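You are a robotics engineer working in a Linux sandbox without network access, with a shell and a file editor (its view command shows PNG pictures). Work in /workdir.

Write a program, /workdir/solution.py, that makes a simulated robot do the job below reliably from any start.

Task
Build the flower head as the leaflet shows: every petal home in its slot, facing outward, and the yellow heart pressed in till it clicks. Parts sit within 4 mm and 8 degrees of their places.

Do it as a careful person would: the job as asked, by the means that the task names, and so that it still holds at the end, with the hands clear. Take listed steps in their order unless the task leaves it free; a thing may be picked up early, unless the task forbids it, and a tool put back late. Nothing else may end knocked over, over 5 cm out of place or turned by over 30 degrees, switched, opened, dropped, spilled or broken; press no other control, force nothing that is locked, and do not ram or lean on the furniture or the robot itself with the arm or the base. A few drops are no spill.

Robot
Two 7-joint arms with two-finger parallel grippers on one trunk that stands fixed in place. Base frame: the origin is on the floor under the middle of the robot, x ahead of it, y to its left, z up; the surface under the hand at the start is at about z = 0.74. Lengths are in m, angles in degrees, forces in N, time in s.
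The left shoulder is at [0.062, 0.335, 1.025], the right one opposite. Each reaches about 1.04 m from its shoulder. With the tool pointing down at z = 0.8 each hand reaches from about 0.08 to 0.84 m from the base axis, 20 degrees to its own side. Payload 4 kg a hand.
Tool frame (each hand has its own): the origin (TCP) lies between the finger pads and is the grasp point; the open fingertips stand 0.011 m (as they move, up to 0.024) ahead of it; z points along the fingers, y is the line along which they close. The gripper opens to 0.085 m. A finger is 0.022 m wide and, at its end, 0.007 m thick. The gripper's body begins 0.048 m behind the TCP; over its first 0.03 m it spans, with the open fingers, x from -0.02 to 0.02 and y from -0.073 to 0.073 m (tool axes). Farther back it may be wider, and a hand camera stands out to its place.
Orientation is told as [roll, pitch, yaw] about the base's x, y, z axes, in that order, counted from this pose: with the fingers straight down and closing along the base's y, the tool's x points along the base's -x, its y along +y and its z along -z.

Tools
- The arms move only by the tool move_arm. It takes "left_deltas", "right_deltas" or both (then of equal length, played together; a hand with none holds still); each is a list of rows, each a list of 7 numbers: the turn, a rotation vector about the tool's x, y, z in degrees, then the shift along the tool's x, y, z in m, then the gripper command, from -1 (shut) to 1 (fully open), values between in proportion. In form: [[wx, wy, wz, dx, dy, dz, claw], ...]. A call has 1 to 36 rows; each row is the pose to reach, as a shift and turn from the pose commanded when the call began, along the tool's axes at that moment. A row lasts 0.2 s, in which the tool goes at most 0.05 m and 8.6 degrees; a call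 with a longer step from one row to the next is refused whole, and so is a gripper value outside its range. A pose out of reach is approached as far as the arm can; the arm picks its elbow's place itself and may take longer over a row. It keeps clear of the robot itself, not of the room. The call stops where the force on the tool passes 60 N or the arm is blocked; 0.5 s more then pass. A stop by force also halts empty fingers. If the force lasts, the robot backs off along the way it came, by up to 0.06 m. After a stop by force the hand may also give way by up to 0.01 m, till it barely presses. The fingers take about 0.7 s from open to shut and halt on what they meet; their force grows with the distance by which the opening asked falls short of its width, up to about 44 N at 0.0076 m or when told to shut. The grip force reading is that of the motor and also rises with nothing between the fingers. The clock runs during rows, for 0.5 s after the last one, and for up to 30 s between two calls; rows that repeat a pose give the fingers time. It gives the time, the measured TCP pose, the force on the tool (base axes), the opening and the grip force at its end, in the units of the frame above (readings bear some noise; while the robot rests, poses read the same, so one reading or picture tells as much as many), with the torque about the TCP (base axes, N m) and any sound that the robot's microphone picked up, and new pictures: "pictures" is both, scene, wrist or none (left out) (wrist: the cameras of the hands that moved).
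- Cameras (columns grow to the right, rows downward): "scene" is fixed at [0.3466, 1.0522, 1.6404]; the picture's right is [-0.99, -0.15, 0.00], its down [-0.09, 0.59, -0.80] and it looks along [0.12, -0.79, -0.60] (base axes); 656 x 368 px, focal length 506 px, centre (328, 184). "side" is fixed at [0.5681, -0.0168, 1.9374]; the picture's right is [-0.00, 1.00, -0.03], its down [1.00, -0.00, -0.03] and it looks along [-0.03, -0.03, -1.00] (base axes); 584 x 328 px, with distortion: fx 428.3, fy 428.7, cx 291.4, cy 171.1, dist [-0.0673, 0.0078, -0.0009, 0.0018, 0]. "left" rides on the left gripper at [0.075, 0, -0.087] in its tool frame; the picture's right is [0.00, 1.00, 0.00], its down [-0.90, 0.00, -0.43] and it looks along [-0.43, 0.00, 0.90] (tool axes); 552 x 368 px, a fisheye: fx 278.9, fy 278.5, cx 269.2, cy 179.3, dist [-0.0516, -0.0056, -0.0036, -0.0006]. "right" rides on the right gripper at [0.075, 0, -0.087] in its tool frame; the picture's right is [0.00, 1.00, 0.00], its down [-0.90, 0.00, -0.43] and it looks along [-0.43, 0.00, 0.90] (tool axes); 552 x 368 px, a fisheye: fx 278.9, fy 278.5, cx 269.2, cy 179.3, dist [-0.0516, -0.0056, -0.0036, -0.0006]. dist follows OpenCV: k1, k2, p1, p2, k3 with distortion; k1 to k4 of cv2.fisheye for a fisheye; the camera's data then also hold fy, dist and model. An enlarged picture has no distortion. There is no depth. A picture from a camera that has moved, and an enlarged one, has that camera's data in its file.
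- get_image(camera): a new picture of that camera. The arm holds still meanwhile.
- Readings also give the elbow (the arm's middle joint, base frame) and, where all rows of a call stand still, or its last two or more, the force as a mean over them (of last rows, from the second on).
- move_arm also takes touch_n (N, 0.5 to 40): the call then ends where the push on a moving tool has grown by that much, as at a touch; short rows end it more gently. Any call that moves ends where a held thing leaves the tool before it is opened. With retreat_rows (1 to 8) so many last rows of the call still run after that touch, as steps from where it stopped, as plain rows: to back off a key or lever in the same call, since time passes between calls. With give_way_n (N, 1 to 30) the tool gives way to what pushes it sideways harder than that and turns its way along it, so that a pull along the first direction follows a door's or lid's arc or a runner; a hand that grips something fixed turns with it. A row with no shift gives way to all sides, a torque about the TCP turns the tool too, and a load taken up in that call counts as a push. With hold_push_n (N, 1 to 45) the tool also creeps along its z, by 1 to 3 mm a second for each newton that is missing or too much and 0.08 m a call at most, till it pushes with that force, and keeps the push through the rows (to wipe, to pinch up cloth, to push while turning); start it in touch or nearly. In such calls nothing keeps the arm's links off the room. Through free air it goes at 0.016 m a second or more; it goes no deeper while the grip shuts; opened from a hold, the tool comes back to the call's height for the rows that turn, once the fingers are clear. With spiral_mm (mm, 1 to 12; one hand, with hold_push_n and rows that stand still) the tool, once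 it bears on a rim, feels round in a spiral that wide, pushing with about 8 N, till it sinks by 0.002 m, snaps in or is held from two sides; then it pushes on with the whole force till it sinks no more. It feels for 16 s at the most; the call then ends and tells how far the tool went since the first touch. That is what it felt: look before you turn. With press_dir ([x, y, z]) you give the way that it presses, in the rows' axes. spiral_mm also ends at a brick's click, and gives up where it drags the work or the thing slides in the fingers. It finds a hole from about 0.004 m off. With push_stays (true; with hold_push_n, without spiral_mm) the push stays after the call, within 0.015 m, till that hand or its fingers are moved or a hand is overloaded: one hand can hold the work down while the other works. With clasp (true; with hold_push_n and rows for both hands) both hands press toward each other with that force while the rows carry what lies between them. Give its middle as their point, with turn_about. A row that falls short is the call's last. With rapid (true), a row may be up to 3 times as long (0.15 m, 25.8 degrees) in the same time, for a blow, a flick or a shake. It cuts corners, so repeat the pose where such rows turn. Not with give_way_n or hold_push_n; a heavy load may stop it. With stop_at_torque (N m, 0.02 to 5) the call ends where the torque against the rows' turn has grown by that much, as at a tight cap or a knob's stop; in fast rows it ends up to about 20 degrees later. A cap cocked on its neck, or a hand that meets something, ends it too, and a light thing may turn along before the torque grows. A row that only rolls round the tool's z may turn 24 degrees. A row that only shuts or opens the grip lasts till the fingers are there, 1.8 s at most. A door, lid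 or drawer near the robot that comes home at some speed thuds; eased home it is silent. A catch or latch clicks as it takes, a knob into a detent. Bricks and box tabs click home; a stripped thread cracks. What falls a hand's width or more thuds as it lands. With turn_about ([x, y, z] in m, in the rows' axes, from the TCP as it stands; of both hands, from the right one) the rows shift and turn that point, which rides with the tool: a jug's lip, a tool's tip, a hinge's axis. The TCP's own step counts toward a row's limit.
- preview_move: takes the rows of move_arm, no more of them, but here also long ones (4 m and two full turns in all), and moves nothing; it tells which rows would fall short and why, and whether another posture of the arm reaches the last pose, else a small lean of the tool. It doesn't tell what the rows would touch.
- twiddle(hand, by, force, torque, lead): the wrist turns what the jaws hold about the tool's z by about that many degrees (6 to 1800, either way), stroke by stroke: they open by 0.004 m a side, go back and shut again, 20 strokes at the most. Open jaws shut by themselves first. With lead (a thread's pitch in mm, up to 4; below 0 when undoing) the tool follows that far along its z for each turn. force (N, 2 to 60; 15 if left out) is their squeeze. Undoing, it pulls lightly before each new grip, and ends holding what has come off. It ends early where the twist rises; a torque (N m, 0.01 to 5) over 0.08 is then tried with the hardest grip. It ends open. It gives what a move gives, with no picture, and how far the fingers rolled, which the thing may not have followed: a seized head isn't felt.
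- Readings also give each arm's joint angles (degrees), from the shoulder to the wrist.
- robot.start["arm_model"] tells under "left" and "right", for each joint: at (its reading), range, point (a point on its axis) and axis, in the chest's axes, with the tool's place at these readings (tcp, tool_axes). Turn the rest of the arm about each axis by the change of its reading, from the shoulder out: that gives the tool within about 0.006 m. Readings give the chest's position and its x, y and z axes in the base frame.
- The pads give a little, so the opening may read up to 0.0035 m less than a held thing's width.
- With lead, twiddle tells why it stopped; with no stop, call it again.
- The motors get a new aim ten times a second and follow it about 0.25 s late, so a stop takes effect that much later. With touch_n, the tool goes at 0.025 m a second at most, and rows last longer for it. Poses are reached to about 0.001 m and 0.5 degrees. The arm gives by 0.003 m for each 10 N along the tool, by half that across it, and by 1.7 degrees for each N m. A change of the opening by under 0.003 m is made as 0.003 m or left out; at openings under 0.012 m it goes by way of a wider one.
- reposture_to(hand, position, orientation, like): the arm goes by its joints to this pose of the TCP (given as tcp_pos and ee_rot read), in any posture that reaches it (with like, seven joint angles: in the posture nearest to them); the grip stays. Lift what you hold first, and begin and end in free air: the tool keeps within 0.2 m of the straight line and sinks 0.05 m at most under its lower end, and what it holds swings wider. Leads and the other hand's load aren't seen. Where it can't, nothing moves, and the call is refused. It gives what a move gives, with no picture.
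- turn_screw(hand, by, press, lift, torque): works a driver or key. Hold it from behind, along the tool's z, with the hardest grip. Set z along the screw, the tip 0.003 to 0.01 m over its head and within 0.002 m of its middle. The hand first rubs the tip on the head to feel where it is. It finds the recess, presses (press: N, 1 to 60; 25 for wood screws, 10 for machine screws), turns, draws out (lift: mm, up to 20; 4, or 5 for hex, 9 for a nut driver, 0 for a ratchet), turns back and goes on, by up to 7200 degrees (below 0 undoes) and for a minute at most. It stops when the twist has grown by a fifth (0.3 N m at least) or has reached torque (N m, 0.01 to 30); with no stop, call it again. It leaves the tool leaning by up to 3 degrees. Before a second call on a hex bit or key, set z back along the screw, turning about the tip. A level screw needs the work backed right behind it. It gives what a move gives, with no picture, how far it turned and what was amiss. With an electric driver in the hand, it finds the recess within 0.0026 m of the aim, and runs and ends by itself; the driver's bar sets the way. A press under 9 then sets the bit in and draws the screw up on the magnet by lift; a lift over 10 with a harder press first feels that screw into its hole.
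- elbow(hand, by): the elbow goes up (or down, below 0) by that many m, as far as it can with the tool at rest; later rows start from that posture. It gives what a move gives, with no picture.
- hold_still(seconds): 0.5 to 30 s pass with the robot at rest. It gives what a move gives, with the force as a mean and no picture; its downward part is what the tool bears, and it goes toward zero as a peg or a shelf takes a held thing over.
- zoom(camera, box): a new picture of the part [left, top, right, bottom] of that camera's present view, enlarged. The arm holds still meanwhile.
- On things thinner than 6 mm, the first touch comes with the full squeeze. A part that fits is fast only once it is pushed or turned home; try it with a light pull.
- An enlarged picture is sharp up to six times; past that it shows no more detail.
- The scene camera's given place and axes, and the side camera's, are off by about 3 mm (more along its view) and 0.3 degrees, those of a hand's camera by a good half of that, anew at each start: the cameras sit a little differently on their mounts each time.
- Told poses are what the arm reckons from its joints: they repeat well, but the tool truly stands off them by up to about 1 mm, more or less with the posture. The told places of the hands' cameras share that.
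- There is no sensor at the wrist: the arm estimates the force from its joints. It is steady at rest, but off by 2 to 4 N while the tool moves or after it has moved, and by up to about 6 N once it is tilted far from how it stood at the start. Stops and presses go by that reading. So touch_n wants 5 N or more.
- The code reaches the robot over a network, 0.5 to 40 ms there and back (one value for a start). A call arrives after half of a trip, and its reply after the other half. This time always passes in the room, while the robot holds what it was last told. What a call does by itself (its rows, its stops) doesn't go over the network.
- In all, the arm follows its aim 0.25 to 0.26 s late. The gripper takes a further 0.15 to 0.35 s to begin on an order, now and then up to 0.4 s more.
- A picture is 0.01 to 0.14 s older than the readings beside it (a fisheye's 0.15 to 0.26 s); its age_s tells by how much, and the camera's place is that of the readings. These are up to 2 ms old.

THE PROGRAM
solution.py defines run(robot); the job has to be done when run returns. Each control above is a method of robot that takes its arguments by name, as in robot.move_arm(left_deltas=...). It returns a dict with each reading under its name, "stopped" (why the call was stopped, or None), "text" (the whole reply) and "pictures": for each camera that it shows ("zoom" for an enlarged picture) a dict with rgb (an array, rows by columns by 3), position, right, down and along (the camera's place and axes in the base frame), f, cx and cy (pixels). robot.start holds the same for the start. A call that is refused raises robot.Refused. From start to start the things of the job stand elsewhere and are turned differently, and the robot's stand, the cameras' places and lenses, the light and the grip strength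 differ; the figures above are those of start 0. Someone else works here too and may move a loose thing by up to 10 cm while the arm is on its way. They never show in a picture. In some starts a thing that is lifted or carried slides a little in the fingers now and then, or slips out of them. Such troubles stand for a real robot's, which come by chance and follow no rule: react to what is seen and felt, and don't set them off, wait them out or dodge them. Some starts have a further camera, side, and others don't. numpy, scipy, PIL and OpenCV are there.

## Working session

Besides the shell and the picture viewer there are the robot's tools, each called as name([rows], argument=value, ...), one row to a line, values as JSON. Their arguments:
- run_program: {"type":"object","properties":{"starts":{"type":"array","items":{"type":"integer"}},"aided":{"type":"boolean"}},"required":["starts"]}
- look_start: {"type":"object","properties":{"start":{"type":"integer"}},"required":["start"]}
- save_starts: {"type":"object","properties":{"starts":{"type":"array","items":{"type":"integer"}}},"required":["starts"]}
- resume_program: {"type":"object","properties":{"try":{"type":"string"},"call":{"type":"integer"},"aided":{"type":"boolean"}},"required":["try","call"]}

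Start 0 reads:
time_s: 0.0
left_tcp_pos: [0.4553, 0.063, 1.1049]
left_ee_rot: [0.0, 0.0, 0.0]
left_ft_force: [0.0, 0.0, 0.0]
left_torque: [0.0, 0.0, 0.0]
left_grip_width: 0.0851
left_gripper_force: 0.1
left_joint angles: [21.9, 24.3, -20.4, 66.3, 8.2, 90.8, 139.5]
left_elbow: [0.2211, 0.272, 1.4093]
right_tcp_pos: [0.4173, -0.3484, 1.0745]
right_ee_rot: [0.0, 0.0, 0.0]
right_ft_force: [0.0, 0.0, 0.0]
right_torque: [0.0, 0.0, 0.0]
right_grip_width: 0.0851
right_gripper_force: 0.1
right_joint angles: [116.3, -38.9, 75.8, 95.7, 37.7, 94.3, 139.0]
right_elbow: [0.184, -0.5581, 1.3559]
chest position: [0.0001, -0.0001, 1.0247]
chest axes: [[1.0, 0.0004, 0.0], [-0.0004, 1.0, 0.0], [0.0, 0.0, 1.0]]
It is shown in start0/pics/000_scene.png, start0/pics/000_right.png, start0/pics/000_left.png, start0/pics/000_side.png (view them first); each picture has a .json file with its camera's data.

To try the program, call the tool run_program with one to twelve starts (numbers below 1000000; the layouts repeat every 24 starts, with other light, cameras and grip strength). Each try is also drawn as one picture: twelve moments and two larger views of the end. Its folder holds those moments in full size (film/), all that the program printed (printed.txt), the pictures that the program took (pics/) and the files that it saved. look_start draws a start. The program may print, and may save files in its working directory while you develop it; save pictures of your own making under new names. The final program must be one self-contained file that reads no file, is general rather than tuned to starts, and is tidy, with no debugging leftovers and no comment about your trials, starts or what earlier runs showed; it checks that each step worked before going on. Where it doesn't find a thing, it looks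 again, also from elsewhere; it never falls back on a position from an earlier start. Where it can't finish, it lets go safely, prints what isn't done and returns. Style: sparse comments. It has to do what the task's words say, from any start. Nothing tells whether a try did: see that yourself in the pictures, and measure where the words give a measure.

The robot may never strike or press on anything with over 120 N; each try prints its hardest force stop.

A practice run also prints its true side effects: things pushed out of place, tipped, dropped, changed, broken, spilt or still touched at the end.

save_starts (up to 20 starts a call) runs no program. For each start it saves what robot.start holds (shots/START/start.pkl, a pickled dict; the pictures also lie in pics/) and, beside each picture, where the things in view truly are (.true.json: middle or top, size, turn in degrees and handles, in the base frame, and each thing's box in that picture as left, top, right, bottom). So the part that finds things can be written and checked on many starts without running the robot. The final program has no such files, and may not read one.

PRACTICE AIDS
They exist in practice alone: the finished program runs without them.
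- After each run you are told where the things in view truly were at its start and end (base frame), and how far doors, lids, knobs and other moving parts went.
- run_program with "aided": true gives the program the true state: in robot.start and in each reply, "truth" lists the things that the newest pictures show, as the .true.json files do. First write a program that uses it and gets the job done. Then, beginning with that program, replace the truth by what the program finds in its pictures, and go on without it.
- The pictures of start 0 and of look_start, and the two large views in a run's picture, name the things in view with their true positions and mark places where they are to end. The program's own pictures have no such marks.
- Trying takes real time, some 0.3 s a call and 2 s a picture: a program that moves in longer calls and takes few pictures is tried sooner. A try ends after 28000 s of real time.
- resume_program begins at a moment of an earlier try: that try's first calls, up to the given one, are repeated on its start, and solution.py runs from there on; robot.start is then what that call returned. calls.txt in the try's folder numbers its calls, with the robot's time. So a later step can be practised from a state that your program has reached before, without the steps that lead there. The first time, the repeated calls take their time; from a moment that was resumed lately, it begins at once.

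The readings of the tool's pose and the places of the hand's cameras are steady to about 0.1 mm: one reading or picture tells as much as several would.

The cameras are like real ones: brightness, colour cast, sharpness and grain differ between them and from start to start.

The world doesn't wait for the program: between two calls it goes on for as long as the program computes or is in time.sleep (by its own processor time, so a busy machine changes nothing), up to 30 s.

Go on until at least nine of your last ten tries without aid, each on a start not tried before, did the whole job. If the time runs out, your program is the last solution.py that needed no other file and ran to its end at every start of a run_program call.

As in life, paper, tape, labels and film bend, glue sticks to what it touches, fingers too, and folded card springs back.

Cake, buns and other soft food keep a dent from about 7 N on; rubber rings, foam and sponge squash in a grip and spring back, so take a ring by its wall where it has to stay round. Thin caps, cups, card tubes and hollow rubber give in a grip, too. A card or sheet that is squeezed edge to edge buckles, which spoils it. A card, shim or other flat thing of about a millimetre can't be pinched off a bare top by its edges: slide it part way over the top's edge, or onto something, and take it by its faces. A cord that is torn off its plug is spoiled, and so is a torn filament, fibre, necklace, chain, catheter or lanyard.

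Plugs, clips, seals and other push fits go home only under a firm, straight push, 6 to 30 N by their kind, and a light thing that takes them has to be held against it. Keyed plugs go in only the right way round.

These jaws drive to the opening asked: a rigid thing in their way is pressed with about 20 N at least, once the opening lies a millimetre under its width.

```bash
cd /workdir; ls -laR . | head -50; for f in start0/pics/*.json; do echo $f; cat $f; echo; done; nproc; python3 -V; python3 -c "import cv2, scipy, numpy; print(cv2.__version__, scipy.__version__, numpy.__version__)"
```

```text
.:
total 16
drwxr-xr-x  4 agent agent 4096 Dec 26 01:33 .
drwxr-xr-x 22 root  root  4096 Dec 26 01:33 ..
drwxr-xr-x  2 agent agent 4096 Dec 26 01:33 pics
drwxr-xr-x  3 agent agent 4096 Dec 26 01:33 start0

./pics:
total 8
drwxr-xr-x 2 agent agent 4096 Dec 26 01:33 .
drwxr-xr-x 4 agent agent 4096 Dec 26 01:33 ..

./start0:
total 12
drwxr-xr-x 3 agent agent 4096 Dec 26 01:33 .
drwxr-xr-x 4 agent agent 4096 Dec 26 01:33 ..
drwxr-xr-x 2 agent agent 4096 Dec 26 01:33 pics

./start0/pics:
total 1340
drwxr-xr-x 2 agent agent   4096 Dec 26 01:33 .
drwxr-xr-x 3 agent agent   4096 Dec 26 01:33 ..
-rw-r--r-- 1 agent agent    272 Jan  1  1970 000_left.json
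-rw-r--r-- 1 agent agent 301397 Jan  1  1970 000_left.png
-rw-r--r-- 1 agent agent    272 Jan  1  1970 000_right.json
-rw-r--r-- 1 agent agent 294146 Jan  1  1970 000_right.png
-rw-r--r-- 1 agent agent    199 Jan  1  1970 000_scene.json
-rw-r--r-- 1 agent agent 417340 Jan  1  1970 000_scene.png
-rw-r--r-- 1 agent agent    283 Jan  1  1970 000_side.json
-rw-r--r-- 1 agent agent 330132 Jan  1  1970 000_side.png
start0/pics/000_left.json
{"position": [0.3802, 0.0629, 1.1921], "right": [0.001, 1.0, 0.001], "down": [0.9032, -0.0014, 0.4293], "along": [0.4293, 0.0004, -0.9032], "f": 278.9, "cx": 269.2, "cy": 179.3, "fy": 278.5, "dist": [-0.0516, -0.0056, -0.0036, -0.0006], "model": "fisheye", "age_s": 0.209}
start0/pics/000_right.json
{"position": [0.3424, -0.3483, 1.1625], "right": [0.0013, 1.0, 0.001], "down": [0.903, -0.0016, 0.4295], "along": [0.4295, 0.0004, -0.903], "f": 278.9, "cx": 269.2, "cy": 179.3, "fy": 278.5, "dist": [-0.0516, -0.0056, -0.0036, -0.0006], "model": "fisheye", "age_s": 0.233}
start0/pics/000_scene.json
{"position": [0.3466, 1.0522, 1.6404], "right": [-0.9886, -0.1504, 0.0], "down": [-0.0899, 0.5909, -0.8017], "along": [0.1206, -0.7926, -0.5977], "f": 505.5, "cx": 328.0, "cy": 184.0, "age_s": 0.036}
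start0/pics/000_side.json
{"position": [0.5681, -0.0168, 1.9374], "right": [-0.0004, 0.9995, -0.0323], "down": [0.9996, -0.0005, -0.0272], "along": [-0.0272, -0.0323, -0.9991], "f": 428.3, "cx": 291.4, "cy": 171.1, "fy": 428.7, "dist": [-0.0673, 0.0078, -0.0009, 0.0018, 0], "model": "radial", "age_s": 0.037}
2
Python 3.13.15
4.12.0 1.16.1 2.3.5
```

View /workdir/start0/pics/000_scene.png

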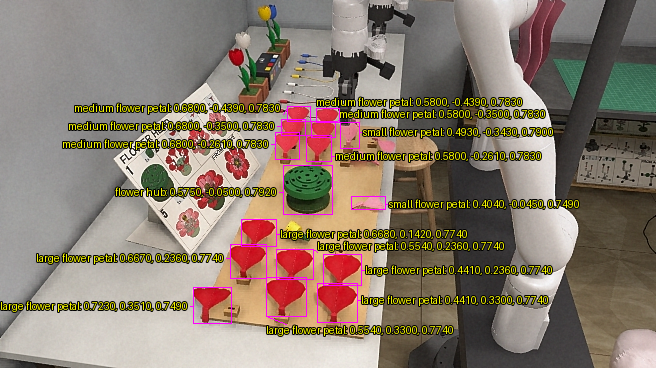

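View /workdir/start0/pics/000_right.png

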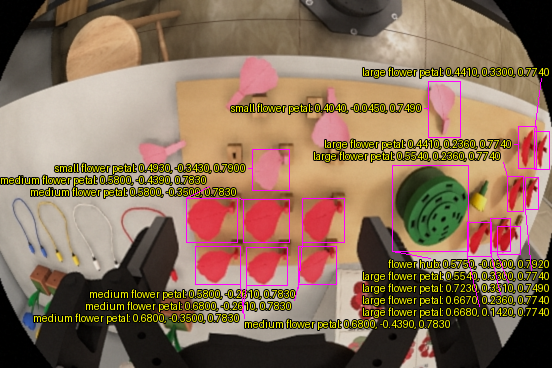

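View /workdir/start0/pics/000_left.png

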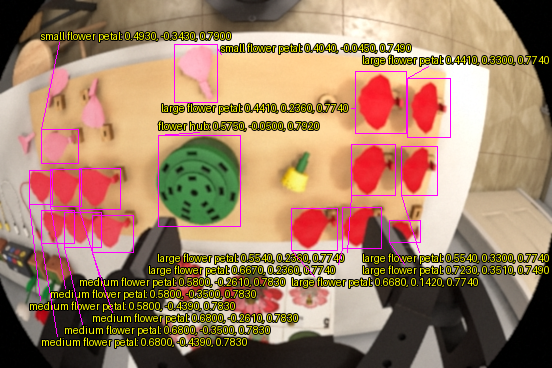

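View /workdir/start0/pics/000_side.png

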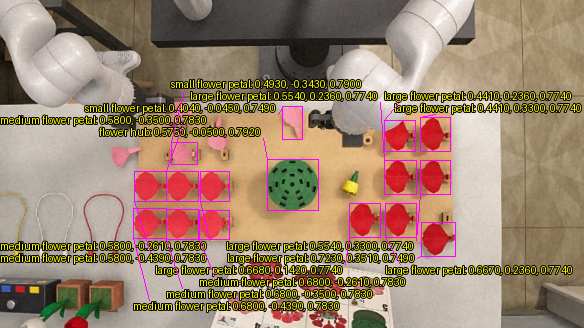

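save_starts(starts=[0,1,2,3,4,5,6,7,8,9,10,11])

```text
shots/0: start.pkl, pics/000_scene.true.json, pics/000_right.true.json, pics/000_left.true.json, pics/000_side.true.json
shots/1: start.pkl, pics/000_scene.true.json, pics/000_right.true.json, pics/000_left.true.json, pics/000_side.true.json
shots/2: start.pkl, pics/000_scene.true.json, pics/000_right.true.json, pics/000_left.true.json, pics/000_side.true.json
shots/3: start.pkl, pics/000_scene.true.json, pics/000_right.true.json, pics/000_left.true.json, pics/000_side.true.json
shots/4: start.pkl, pics/000_scene.true.json, pics/000_right.true.json, pics/000_left.true.json, pics/000_side.true.json
shots/5: start.pkl, pics/000_scene.true.json, pics/000_right.true.json, pics/000_left.true.json, pics/000_side.true.json
shots/6: start.pkl, pics/000_scene.true.json, pics/000_right.true.json, pics/000_left.true.json, pics/000_side.true.json
shots/7: start.pkl, pics/000_scene.true.json, pics/000_right.true.json, pics/000_left.true.json, pics/000_side.true.json
shots/8: start.pkl, pics/000_scene.true.json, pics/000_right.true.json, pics/000_left.true.json, pics/000_side.true.json
shots/9: start.pkl, pics/000_scene.true.json, pics/000_right.true.json, pics/000_left.true.json, pics/000_side.true.json
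shots/10: start.pkl, pics/000_scene.true.json, pics/000_right.true.json, pics/000_left.true.json, pics/000_side.true.json
shots/11: start.pkl, pics/000_scene.true.json, pics/000_right.true.json, pics/000_left.true.json, pics/000_side.true.json
```

```bash
cd /workdir; ls -R shots/0 shots/1; cat shots/0/pics/000_side.true.json; echo; python3 -c "
import pickle
s=pickle.load(open('shots/0/start.pkl','rb'))
for k,v in s.items():
    if k=='pictures':
        for c,p in v.items(): print(c,{a:(b if a!='rgb' else b.shape) for a,b in p.items()})
    else: print(k,v)
"
```

```text
shots/0:
pics
start.pkl

shots/0/pics:
000_left.json
000_left.png
000_left.true.json
000_right.json
000_right.png
000_right.true.json
000_scene.json
000_scene.png
000_scene.true.json
000_side.json
000_side.png
000_side.true.json

shots/1:
pics
start.pkl

shots/1/pics:
000_left.json
000_left.png
000_left.true.json
000_right.json
000_right.png
000_right.true.json
000_scene.json
000_scene.png
000_scene.true.json
000_side.json
000_side.png
000_side.true.json
{"time_s": 0.0, "things": [{"name": "flower hub", "centre": [0.575, -0.05, 0.792], "size": [0.134, 0.134, 0.087], "yaw": -90.0, "tilt": 0, "foot_top_z": [0.749, 0.836], "box": [267, 159, 318, 210]}, {"name": "large flower petal", "centre": [0.441, 0.33, 0.774], "size": [0.084, 0.087, 0.054], "yaw": -90.0, "tilt": 3, "foot_top_z": [0.745, 0.803], "box": [420, 117, 450, 151]}, {"name": "large flower petal", "centre": [0.554, 0.33, 0.774], "size": [0.084, 0.087, 0.054], "yaw": -90.0, "tilt": 3, "foot_top_z": [0.745, 0.803], "box": [420, 160, 450, 194]}, {"name": "large flower petal", "centre": [0.723, 0.351, 0.749], "size": [0.084, 0.087, 0.054], "yaw": -87.0, "tilt": 25, "foot_top_z": [0.706, 0.791], "box": [421, 222, 455, 256]}, {"name": "large flower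 petal", "centre": [0.441, 0.236, 0.774], "size": [0.084, 0.087, 0.054], "yaw": -90.0, "tilt": 3, "foot_top_z": [0.745, 0.803], "box": [384, 120, 415, 151]}, {"name": "large flower petal", "centre": [0.554, 0.236, 0.774], "size": [0.084, 0.087, 0.054], "yaw": -90.0, "tilt": 3, "foot_top_z": [0.745, 0.803], "box": [384, 160, 416, 194]}, {"name": "large flower petal", "centre": [0.667, 0.236, 0.774], "size": [0.084, 0.087, 0.054], "yaw": -90.0, "tilt": 3, "foot_top_z": [0.745, 0.803], "box": [385, 203, 416, 237]}, {"name": "large flower petal", "centre": [0.668, 0.142, 0.774], "size": [0.084, 0.087, 0.054], "yaw": -90.0, "tilt": 3, "foot_top_z": [0.745, 0.803], "box": [349, 203, 380, 237]}, {"name": "medium flower petal", "centre": [0.58, -0.261, 0.783], "size": [0.07, 0.077, 0.072], "yaw": -90.0, "tilt": 3, "foot_top_z": [0.746, 0.821], "box": [200, 171, 229, 201]}, {"name": "medium flower petal", "centre": [0.58, -0.35, 0.783], "size": [0.07, 0.077, 0.072], "yaw": -90.0, "tilt": 3, "foot_top_z": [0.746, 0.821], "box": [166, 171, 198, 201]}, {"name": "medium flower petal", "centre": [0.58, -0.439, 0.783], "size": [0.07, 0.077, 0.072], "yaw": -90.0, "tilt": 3, "foot_top_z": [0.746, 0.821], "box": [134, 171, 166, 201]}, {"name": "medium flower petal", "centre": [0.68, -0.261, 0.783], "size": [0.07, 0.077, 0.072], "yaw": -90.0, "tilt": 3, "foot_top_z": [0.746, 0.821], "box": [199, 210, 229, 239]}, {"name": "medium flower petal", "centre": [0.68, -0.35, 0.783], "size": [0.07, 0.077, 0.072], "yaw": -90.0, "tilt": 3, "foot_top_z": [0.746, 0.821], "box": [166, 209, 198, 239]}, {"name": "medium flower petal", "centre": [0.68, -0.439, 0.783], "size": [0.07, 0.077, 0.072], "yaw": -90.0, "tilt": 3, "foot_top_z": [0.746, 0.821], "box": [133, 208, 166, 238]}, {"name": "small flower petal",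 "centre": [0.404, -0.045, 0.749], "size": [0.049, 0.058, 0.083], "yaw": -163.0, "tilt": 65, "foot_top_z": [0.709, 0.788], "box": [282, 106, 302, 139]}, {"name": "small flower petal", "centre": [0.493, -0.343, 0.79], "size": [0.049, 0.058, 0.083], "yaw": -90.0, "tilt": 3, "foot_top_z": [0.747, 0.833], "box": [171, 142, 197, 164]}]}
stopped None
text time_s: 0.0
left_tcp_pos: [0.4553, 0.063, 1.1049]
left_ee_rot: [0.0, 0.0, 0.0]
left_ft_force: [0.0, 0.0, 0.0]
left_torque: [0.0, 0.0, 0.0]
left_grip_width: 0.0851
left_gripper_force: 0.1
left_joint angles: [21.9, 24.3, -20.4, 66.3, 8.2, 90.8, 139.5]
left_elbow: [0.2211, 0.272, 1.4093]
right_tcp_pos: [0.4173, -0.3484, 1.0745]
right_ee_rot: [0.0, 0.0, 0.0]
right_ft_force: [0.0, 0.0, 0.0]
right_torque: [0.0, 0.0, 0.0]
right_grip_width: 0.0851
right_gripper_force: 0.1
right_joint angles: [116.3, -38.9, 75.8, 95.7, 37.7, 94.3, 139.0]
right_elbow: [0.184, -0.5581, 1.3559]
chest position: [0.0001, -0.0001, 1.0247]
chest axes: [[1.0, 0.0004, 0.0], [-0.0004, 1.0, 0.0], [0.0, 0.0, 1.0]]
time_s 0.0
left_tcp_pos [0.4553, 0.063, 1.1049]
left_ee_rot [0.0, 0.0, 0.0]
left_ft_force [0.0, 0.0, 0.0]
left_torque [0.0, 0.0, 0.0]
left_grip_width 0.0851
left_gripper_force 0.1
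left_joint angles [21.9, 24.3, -20.4, 66.3, 8.2, 90.8, 139.5]
left_elbow [0.2211, 0.272, 1.4093]
right_tcp_pos [0.4173, -0.3484, 1.0745]
right_ee_rot [0.0, 0.0, 0.0]
right_ft_force [0.0, 0.0, 0.0]
right_torque [0.0, 0.0, 0.0]
right_grip_width 0.0851
right_gripper_force 0.1
right_joint angles [116.3, -38.9, 75.8, 95.7, 37.7, 94.3, 139.0]
right_elbow [0.184, -0.5581, 1.3559]
chest position [0.0001, -0.0001, 1.0247]
chest axes [[1.0, 0.0004, 0.0], [-0.0004, 1.0, 0.0], [0.0, 0.0, 1.0]]
scene {'position': array([0.3466, 1.0522, 1.6404]), 'right': array([-0.9886, -0.1504,  0.    ]), 'down': array([-0.0899,  0.5909, -0.8017]), 'along': array([ 0.1206, -0.7926, -0.5977]), 'f': 505.5, 'cx': 328.0, 'cy': 184.0, 'age_s': 0.036, 'rgb': (368, 656, 3)}
right {'position': array([ 0.3424, -0.3483,  1.1625]), 'right': array([0.0013, 1.    , 0.001 ]), 'down': array([ 0.903 , -0.0016,  0.4295]), 'along': array([ 4.295e-01,  4.000e-04, -9.030e-01]), 'f': 278.9, 'cx': 269.2, 'cy': 179.3, 'fy': 278.5, 'dist': array([-0.0516, -0.0056, -0.0036, -0.0006]), 'model': 'fisheye', 'age_s': 0.233, 'rgb': (368, 552, 3)}
left {'position': array([0.3802, 0.0629, 1.1921]), 'right': array([0.001, 1.   , 0.001]), 'down': array([ 0.9032, -0.0014,  0.4293]), 'along': array([ 4.293e-01,  4.000e-04, -9.032e-01]), 'f': 278.9, 'cx': 269.2, 'cy': 179.3, 'fy': 278.5, 'dist': array([-0.0516, -0.0056, -0.0036, -0.0006]), 'model': 'fisheye', 'age_s': 0.209, 'rgb': (368, 552, 3)}
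side {'position': array([ 0.5681, -0.0168,  1.9374]), 'right': array([-4.000e-04,  9.995e-01, -3.230e-02]), 'down': array([ 9.996e-01, -5.000e-04, -2.720e-02]), 'along': array([-0.0272, -0.0323, -0.9991]), 'f': 428.3, 'cx': 291.4, 'cy': 171.1, 'fy': 428.7, 'dist': array([-0.0673,  0.0078, -0.0009,  0.0018,  0.    ]), 'model': 'radial', 'age_s': 0.037, 'rgb': (328, 584, 3)}
arm_model {'left': {'at': [21.86, 24.26, -20.38, 66.33, 8.23, 90.78, 139.54], 'range': [[-175.0, 175.0], [-126.0, 126.0], [-175.0, 175.0], [2.0, 145.0], [-175.0, 175.0], [-117.0, 117.0], [-175.0, 175.0]], 'point': [[0.06, 0.33, -0.1284], [0.062, 0.335, 0.0], [0.1446, 0.3087, 0.1918], [0.2207, 0.2718, 0.3845], [0.3752, 0.1317, 0.3882], [0.4557, 0.0629, 0.3896], [0.4555, 0.0628, 0.2221]], 'axis': [[0.0, 0.0, -1.0], [0.3723, 0.9281, 0.0], [0.3813, -0.1529, 0.9117], [0.6436, 0.7518, -0.143], [0.7608, -0.6488, 0.0133], [0.6489, 0.7609, 0.0], [-0.0003, 0.0003, -1.0]], 'slides': [False, False, False, False, False, False, False], 'tcp': [0.4555, 0.0628, 0.0801], 'tool_axes': [[-1.0, 0.0, 0.0003], [0.0, 1.0, 0.0003], [-0.0003, 0.0003, -1.0]]}, 'right': {'at': [116.32, -38.91, 75.78, 95.69, 37.65, 94.34, 139.0], 'range': [[-175.0, 175.0], [-126.0, 126.0], [-175.0, 175.0], [2.0, 145.0], [-175.0, 175.0], [-117.0, 117.0], [-175.0, 175.0]], 'point': [[0.06, -0.33, -0.1284], [0.0648, -0.3276, 0.0], [0.1291, -0.4432, 0.1637], [0.1842, -0.5581, 0.3313], [0.3375, -0.4182, 0.3511], [0.4171, -0.3488, 0.3592], [0.4171, -0.3486, 0.1917]], 'axis': [[0.0, 0.0, 1.0], [-0.8964, -0.4433, 0.0], [-0.2785, 0.5631, -0.7781], [-0.5546, 0.5672, 0.6089], [-0.7527, -0.654, -0.0764], [-0.6559, 0.7549, -0.0002], [-0.0007, -0.0003, 1.0]], 'slides': [False, False, False, False, False, False, False], 'tcp': [0.4172, -0.3485, 0.0497], 'tool_axes':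 [[-1.0, 0.0003, -0.0007], [0.0003, 1.0, 0.0003], [0.0007, 0.0003, -1.0]]}}
```

```bash
cd /workdir; cat > mont.py <<'E'
import sys,cv2,numpy as np,pickle
def mont(ims,cols,out,scale=1):
    h=max(i.shape[0] for i in ims);w=max(i.shape[1] for i in ims)
    rows=(len(ims)+cols-1)//cols
    M=np.zeros((rows*h,cols*w,3),np.uint8)
    for k,i in enumerate(ims):
        r,c=divmod(k,cols);M[r*h:r*h+i.shape[0],c*w:c*w+i.shape[1]]=i
    if scale!=1: M=cv2.resize(M,None,fx=scale,fy=scale,interpolation=cv2.INTER_CUBIC if scale>1 else cv2.INTER_AREA)
    cv2.imwrite(out,M)
if __name__=='__main__':
    out=sys.argv[1];cols=int(sys.argv[2]);sc=float(sys.argv[3])
    mont([cv2.imread(f) for f in sys.argv[4:]],cols,out,sc)
E
mkdir -p v; python3 mont.py v/a.png 3 1 $(for i in 0 1 2 3 4 5 6 7 8 9 10 11; do echo shots/$i/pics/000_side.png; done); python3 mont.py v/b.png 3 1 $(for i in 0 1 2 3 4 5 6 7 8 9 10 11; do echo shots/$i/pics/000_scene.png; done)
```

```text
(no output)
```

View /workdir/v/a.png

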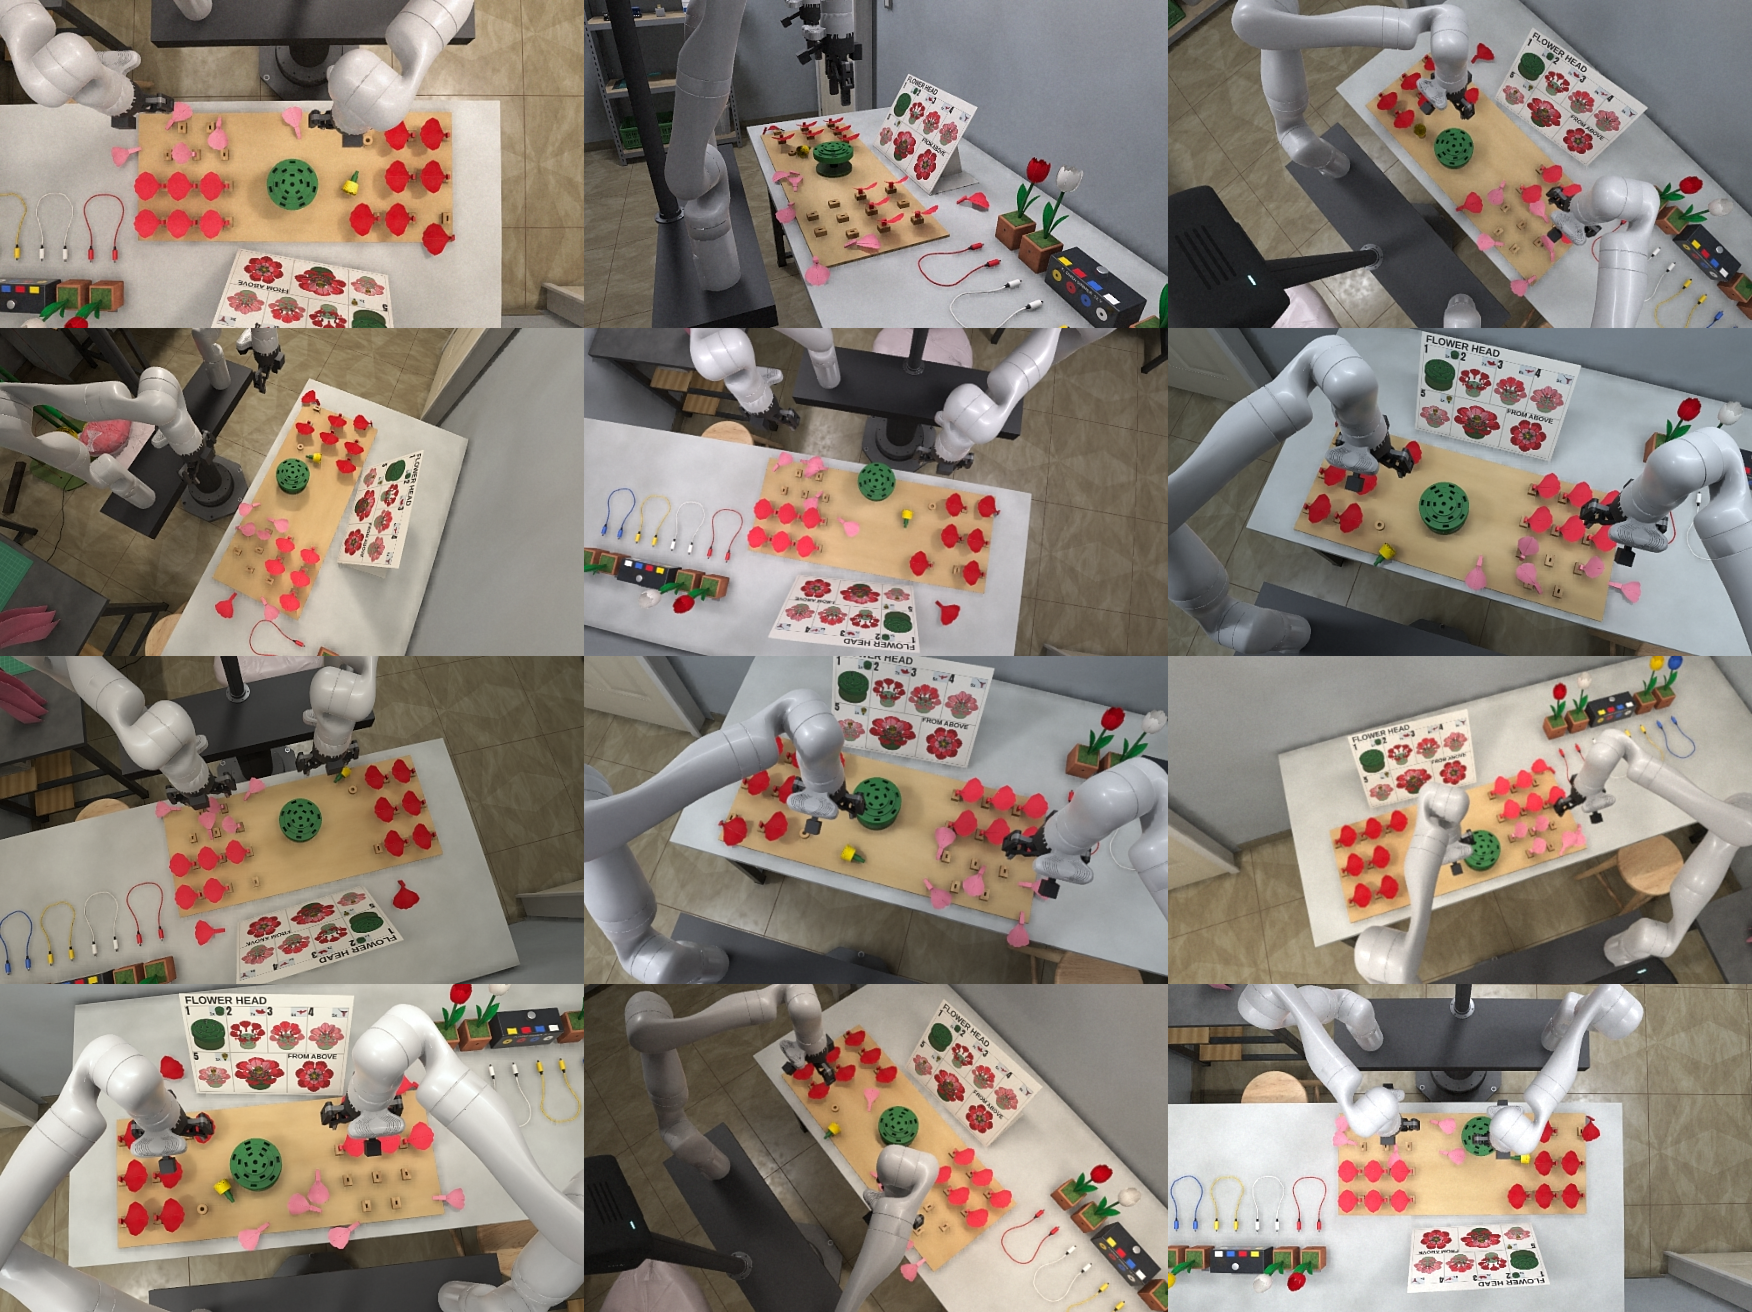

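View /workdir/v/b.png

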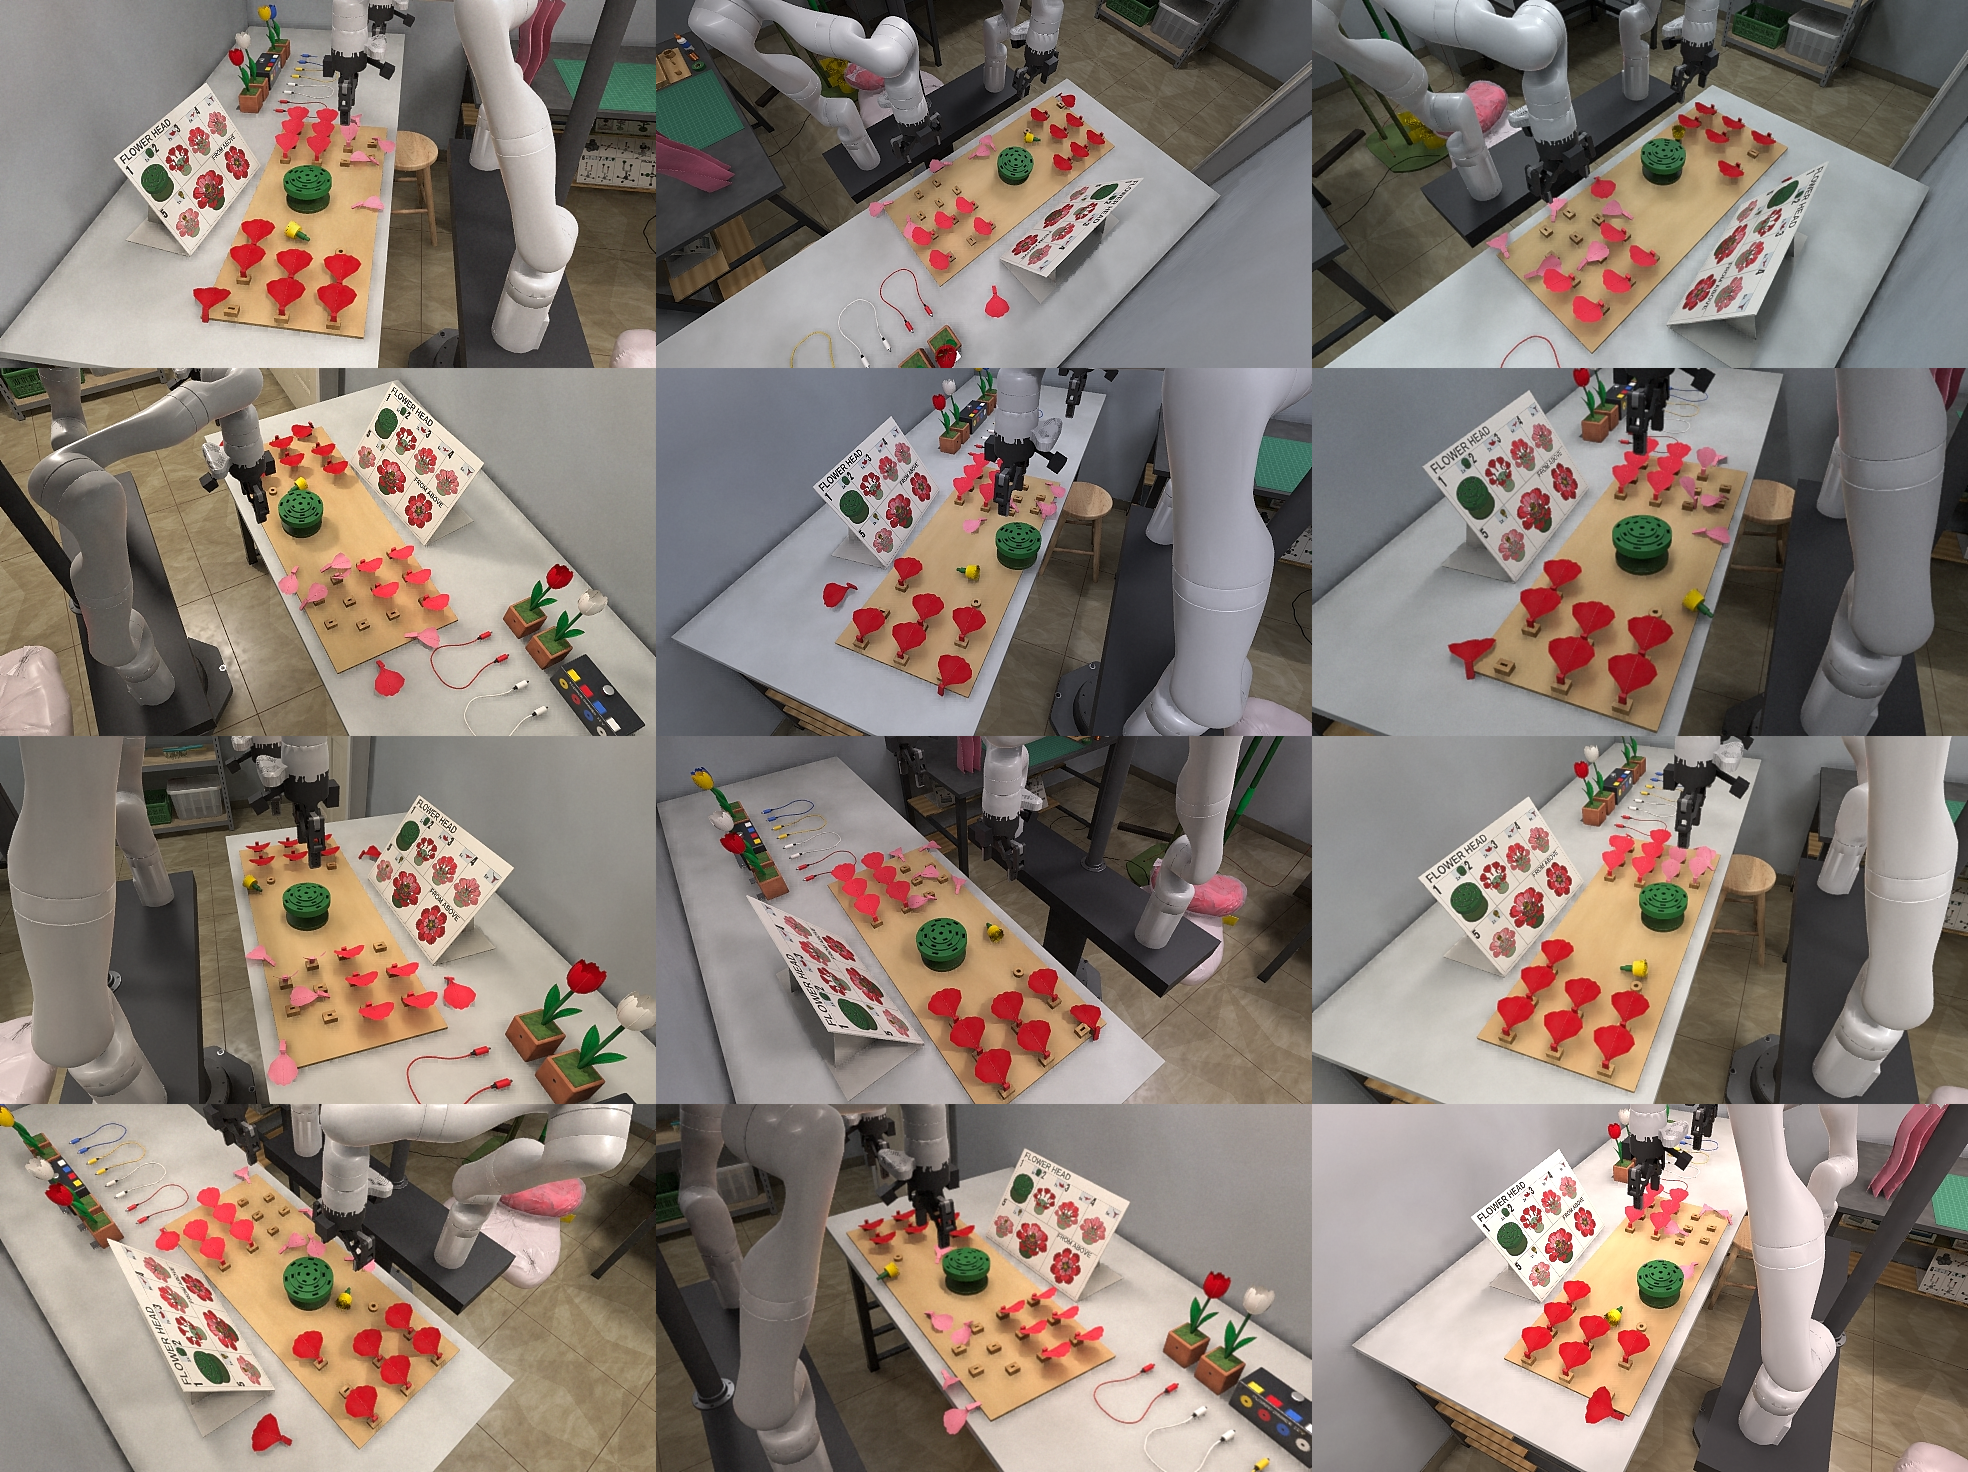

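```bash
cd /workdir; cat > tr.py <<'E'
import json,glob,sys
def things(s):
    T={}
    for f in glob.glob(f'shots/{s}/pics/*.true.json'):
        for t in json.load(open(f))['things']:
            T[(t['name'],tuple(t['centre']) if 'centre' in t else None)]=t
    return sorted(T.values(),key=lambda t:t['name'])
if __name__=='__main__':
  for s in sys.argv[1:]:
    print('start',s)
    for t in things(s):
        print('  ',{k:v for k,v in t.items() if k!='box'})
E
python3 tr.py 0 1 2 4 | sed "s/'//g"
```

```text
start 0
   {name: flower hub, centre: [0.575, -0.05, 0.792], size: [0.134, 0.134, 0.087], yaw: -90.0, tilt: 0, foot_top_z: [0.749, 0.836]}
   {name: large flower petal, centre: [0.441, 0.33, 0.774], size: [0.084, 0.087, 0.054], yaw: -90.0, tilt: 3, foot_top_z: [0.745, 0.803]}
   {name: large flower petal, centre: [0.554, 0.33, 0.774], size: [0.084, 0.087, 0.054], yaw: -90.0, tilt: 3, foot_top_z: [0.745, 0.803]}
   {name: large flower petal, centre: [0.723, 0.351, 0.749], size: [0.084, 0.087, 0.054], yaw: -87.0, tilt: 25, foot_top_z: [0.706, 0.791]}
   {name: large flower petal, centre: [0.441, 0.236, 0.774], size: [0.084, 0.087, 0.054], yaw: -90.0, tilt: 3, foot_top_z: [0.745, 0.803]}
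   {name: large flower petal, centre: [0.554, 0.236, 0.774], size: [0.084, 0.087, 0.054], yaw: -90.0, tilt: 3, foot_top_z: [0.745, 0.803]}
   {name: large flower petal, centre: [0.667, 0.236, 0.774], size: [0.084, 0.087, 0.054], yaw: -90.0, tilt: 3, foot_top_z: [0.745, 0.803]}
   {name: large flower petal, centre: [0.668, 0.142, 0.774], size: [0.084, 0.087, 0.054], yaw: -90.0, tilt: 3, foot_top_z: [0.745, 0.803]}
   {name: medium flower petal, centre: [0.58, -0.261, 0.783], size: [0.07, 0.077, 0.072], yaw: -90.0, tilt: 3, foot_top_z: [0.746, 0.821]}
   {name: medium flower petal, centre: [0.58, -0.35, 0.783], size: [0.07, 0.077, 0.072], yaw: -90.0, tilt: 3, foot_top_z: [0.746, 0.821]}
   {name: medium flower petal, centre: [0.58, -0.439, 0.783], size: [0.07, 0.077, 0.072], yaw: -90.0, tilt: 3, foot_top_z: [0.746, 0.821]}
   {name: medium flower petal, centre: [0.68, -0.261, 0.783], size: [0.07, 0.077, 0.072], yaw: -90.0, tilt: 3, foot_top_z: [0.746, 0.821]}
   {name: medium flower petal, centre: [0.68, -0.35, 0.783], size: [0.07, 0.077, 0.072], yaw: -90.0, tilt: 3, foot_top_z: [0.746, 0.821]}
   {name: medium flower petal, centre: [0.68, -0.439, 0.783], size: [0.07, 0.077, 0.072], yaw: -90.0, tilt: 3, foot_top_z: [0.746, 0.821]}
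   {name: small flower petal, centre: [0.404, -0.045, 0.749], size: [0.049, 0.058, 0.083], yaw: -163.0, tilt: 65, foot_top_z: [0.709, 0.788]}
   {name: small flower petal, centre: [0.493, -0.343, 0.79], size: [0.049, 0.058, 0.083], yaw: -90.0, tilt: 3, foot_top_z: [0.747, 0.833]}
start 1
   {name: flower hub, centre: [0.468, 0.085, 0.792], size: [0.134, 0.134, 0.087], yaw: -167.0, tilt: 0, foot_top_z: [0.749, 0.836]}
   {name: large flower petal, centre: [0.338, 0.51, 0.745], size: [0.084, 0.087, 0.054], yaw: 5.0, tilt: 33, foot_top_z: [0.693, 0.796]}
   {name: large flower petal, centre: [0.46, 0.431, 0.774], size: [0.084, 0.087, 0.054], yaw: -90.0, tilt: 3, foot_top_z: [0.745, 0.803]}
   {name: large flower petal, centre: [0.573, 0.431, 0.774], size: [0.084, 0.087, 0.054], yaw: -90.0, tilt: 3, foot_top_z: [0.745, 0.803]}
   {name: large flower petal, centre: [0.347, 0.337, 0.774], size: [0.084, 0.087, 0.054], yaw: -90.0, tilt: 3, foot_top_z: [0.745, 0.803]}
   {name: large flower petal, centre: [0.46, 0.337, 0.774], size: [0.084, 0.087, 0.054], yaw: -90.0, tilt: 3, foot_top_z: [0.745, 0.803]}
   {name: large flower petal, centre: [0.573, 0.337, 0.774], size: [0.084, 0.087, 0.054], yaw: -90.0, tilt: 3, foot_top_z: [0.745, 0.803]}
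   {name: large flower petal, centre: [0.573, 0.243, 0.774], size: [0.084, 0.087, 0.054], yaw: -90.0, tilt: 3, foot_top_z: [0.745, 0.803]}
   {name: medium flower petal, centre: [0.485, -0.16, 0.783], size: [0.07, 0.077, 0.072], yaw: -90.0, tilt: 3, foot_top_z: [0.746, 0.821]}
   {name: medium flower petal, centre: [0.485, -0.249, 0.783], size: [0.07, 0.077, 0.072], yaw: -90.0, tilt: 3, foot_top_z: [0.746, 0.821]}
   {name: medium flower petal, centre: [0.485, -0.338, 0.783], size: [0.07, 0.077, 0.072], yaw: -90.0, tilt: 3, foot_top_z: [0.746, 0.821]}
   {name: medium flower petal, centre: [0.585, -0.16, 0.783], size: [0.07, 0.077, 0.072], yaw: -90.0, tilt: 3, foot_top_z: [0.746, 0.821]}
   {name: medium flower petal, centre: [0.788, -0.277, 0.742], size: [0.07, 0.077, 0.072], yaw: -32.0, tilt: 47, foot_top_z: [0.692, 0.792]}
   {name: medium flower petal, centre: [0.585, -0.338, 0.783], size: [0.07, 0.077, 0.072], yaw: -90.0, tilt: 3, foot_top_z: [0.746, 0.821]}
   {name: small flower petal, centre: [0.275, -0.394, 0.747], size: [0.049, 0.058, 0.083], yaw: -101.0, tilt: 67, foot_top_z: [0.708, 0.785]}
   {name: small flower petal, centre: [0.267, -0.122, 0.747], size: [0.049, 0.058, 0.083], yaw: -119.0, tilt: 67, foot_top_z: [0.708, 0.785]}
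start 2
   {name: flower hub, centre: [0.402, 0.077, 0.792], size: [0.134, 0.134, 0.087], yaw: 55.0, tilt: 0, foot_top_z: [0.749, 0.836]}
   {name: large flower petal, centre: [0.347, 0.381, 0.774], size: [0.084, 0.087, 0.054], yaw: -90.0, tilt: 3, foot_top_z: [0.745, 0.803]}
   {name: large flower petal, centre: [0.46, 0.381, 0.774], size: [0.084, 0.087, 0.054], yaw: -90.0, tilt: 3, foot_top_z: [0.745, 0.803]}
   {name: large flower petal, centre: [0.573, 0.381, 0.774], size: [0.084, 0.087, 0.054], yaw: -90.0, tilt: 3, foot_top_z: [0.745, 0.803]}
   {name: large flower petal, centre: [0.347, 0.287, 0.774], size: [0.084, 0.087, 0.054], yaw: -90.0, tilt: 3, foot_top_z: [0.745, 0.803]}
   {name: large flower petal, centre: [0.46, 0.287, 0.774], size: [0.084, 0.087, 0.054], yaw: -90.0, tilt: 3, foot_top_z: [0.745, 0.803]}
   {name: large flower petal, centre: [0.744, 0.291, 0.744], size: [0.084, 0.087, 0.054], yaw: -8.0, tilt: 31, foot_top_z: [0.699, 0.789]}
   {name: large flower petal, centre: [0.573, 0.193, 0.774], size: [0.084, 0.087, 0.054], yaw: -90.0, tilt: 3, foot_top_z: [0.745, 0.803]}
   {name: medium flower petal, centre: [0.485, -0.21, 0.783], size: [0.07, 0.077, 0.072], yaw: -90.0, tilt: 3, foot_top_z: [0.746, 0.821]}
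   {name: medium flower petal, centre: [0.311, -0.098, 0.747], size: [0.07, 0.077, 0.072], yaw: -22.0, tilt: 42, foot_top_z: [0.697, 0.797]}
   {name: medium flower petal, centre: [0.485, -0.388, 0.783], size: [0.07, 0.077, 0.072], yaw: -90.0, tilt: 3, foot_top_z: [0.746, 0.821]}
   {name: medium flower petal, centre: [0.585, -0.21, 0.783], size: [0.07, 0.077, 0.072], yaw: -90.0, tilt: 3, foot_top_z: [0.746, 0.821]}
   {name: medium flower petal, centre: [0.585, -0.299, 0.783], size: [0.07, 0.077, 0.072], yaw: -90.0, tilt: 3, foot_top_z: [0.746, 0.821]}
   {name: medium flower petal, centre: [0.585, -0.388, 0.783], size: [0.07, 0.077, 0.072], yaw: -90.0, tilt: 3, foot_top_z: [0.746, 0.821]}
   {name: small flower petal, centre: [0.419, -0.134, 0.751], size: [0.049, 0.058, 0.083], yaw: -163.0, tilt: 62, foot_top_z: [0.71, 0.793]}
   {name: small flower petal, centre: [0.278, -0.241, 0.747], size: [0.049, 0.058, 0.083], yaw: 131.0, tilt: 67, foot_top_z: [0.708, 0.785]}
start 4
   {name: flower hub, centre: [0.466, -0.062, 0.792], size: [0.134, 0.134, 0.087], yaw: -131.0, tilt: 0, foot_top_z: [0.749, 0.836]}
   {name: large flower petal, centre: [0.481, 0.363, 0.758], size: [0.084, 0.087, 0.054], yaw: -103.0, tilt: 13, foot_top_z: [0.722, 0.794]}
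   {name: large flower petal, centre: [0.61, 0.331, 0.774], size: [0.084, 0.087, 0.054], yaw: -90.0, tilt: 3, foot_top_z: [0.745, 0.803]}
   {name: large flower petal, centre: [0.723, 0.331, 0.774], size: [0.084, 0.087, 0.054], yaw: -90.0, tilt: 3, foot_top_z: [0.745, 0.803]}
   {name: large flower petal, centre: [0.497, 0.237, 0.774], size: [0.084, 0.087, 0.054], yaw: -90.0, tilt: 3, foot_top_z: [0.745, 0.803]}
   {name: large flower petal, centre: [0.61, 0.237, 0.774], size: [0.084, 0.087, 0.054], yaw: -90.0, tilt: 3, foot_top_z: [0.745, 0.803]}
   {name: large flower petal, centre: [0.872, 0.264, 0.744], size: [0.084, 0.087, 0.054], yaw: 57.0, tilt: 31, foot_top_z: [0.699, 0.789]}
   {name: large flower petal, centre: [0.723, 0.143, 0.774], size: [0.084, 0.087, 0.054], yaw: -90.0, tilt: 3, foot_top_z: [0.745, 0.803]}
   {name: medium flower petal, centre: [0.635, -0.26, 0.783], size: [0.07, 0.077, 0.072], yaw: -90.0, tilt: 3, foot_top_z: [0.746, 0.821]}
   {name: medium flower petal, centre: [0.635, -0.349, 0.783], size: [0.07, 0.077, 0.072], yaw: -90.0, tilt: 3, foot_top_z: [0.746, 0.821]}
   {name: medium flower petal, centre: [0.635, -0.438, 0.783], size: [0.07, 0.077, 0.072], yaw: -90.0, tilt: 3, foot_top_z: [0.746, 0.821]}
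   {name: medium flower petal, centre: [0.735, -0.26, 0.783], size: [0.07, 0.077, 0.072], yaw: -90.0, tilt: 3, foot_top_z: [0.746, 0.821]}
   {name: medium flower petal, centre: [0.735, -0.349, 0.783], size: [0.07, 0.077, 0.072], yaw: -90.0, tilt: 3, foot_top_z: [0.746, 0.821]}
   {name: medium flower petal, centre: [0.735, -0.438, 0.783], size: [0.07, 0.077, 0.072], yaw: -90.0, tilt: 3, foot_top_z: [0.746, 0.821]}
   {name: small flower petal, centre: [0.567, -0.279, 0.751], size: [0.049, 0.058, 0.083], yaw: -26.0, tilt: 62, foot_top_z: [0.71, 0.793]}
   {name: small flower petal, centre: [0.634, -0.14, 0.751], size: [0.049, 0.058, 0.083], yaw: 64.0, tilt: 62, foot_top_z: [0.71, 0.793]}
```

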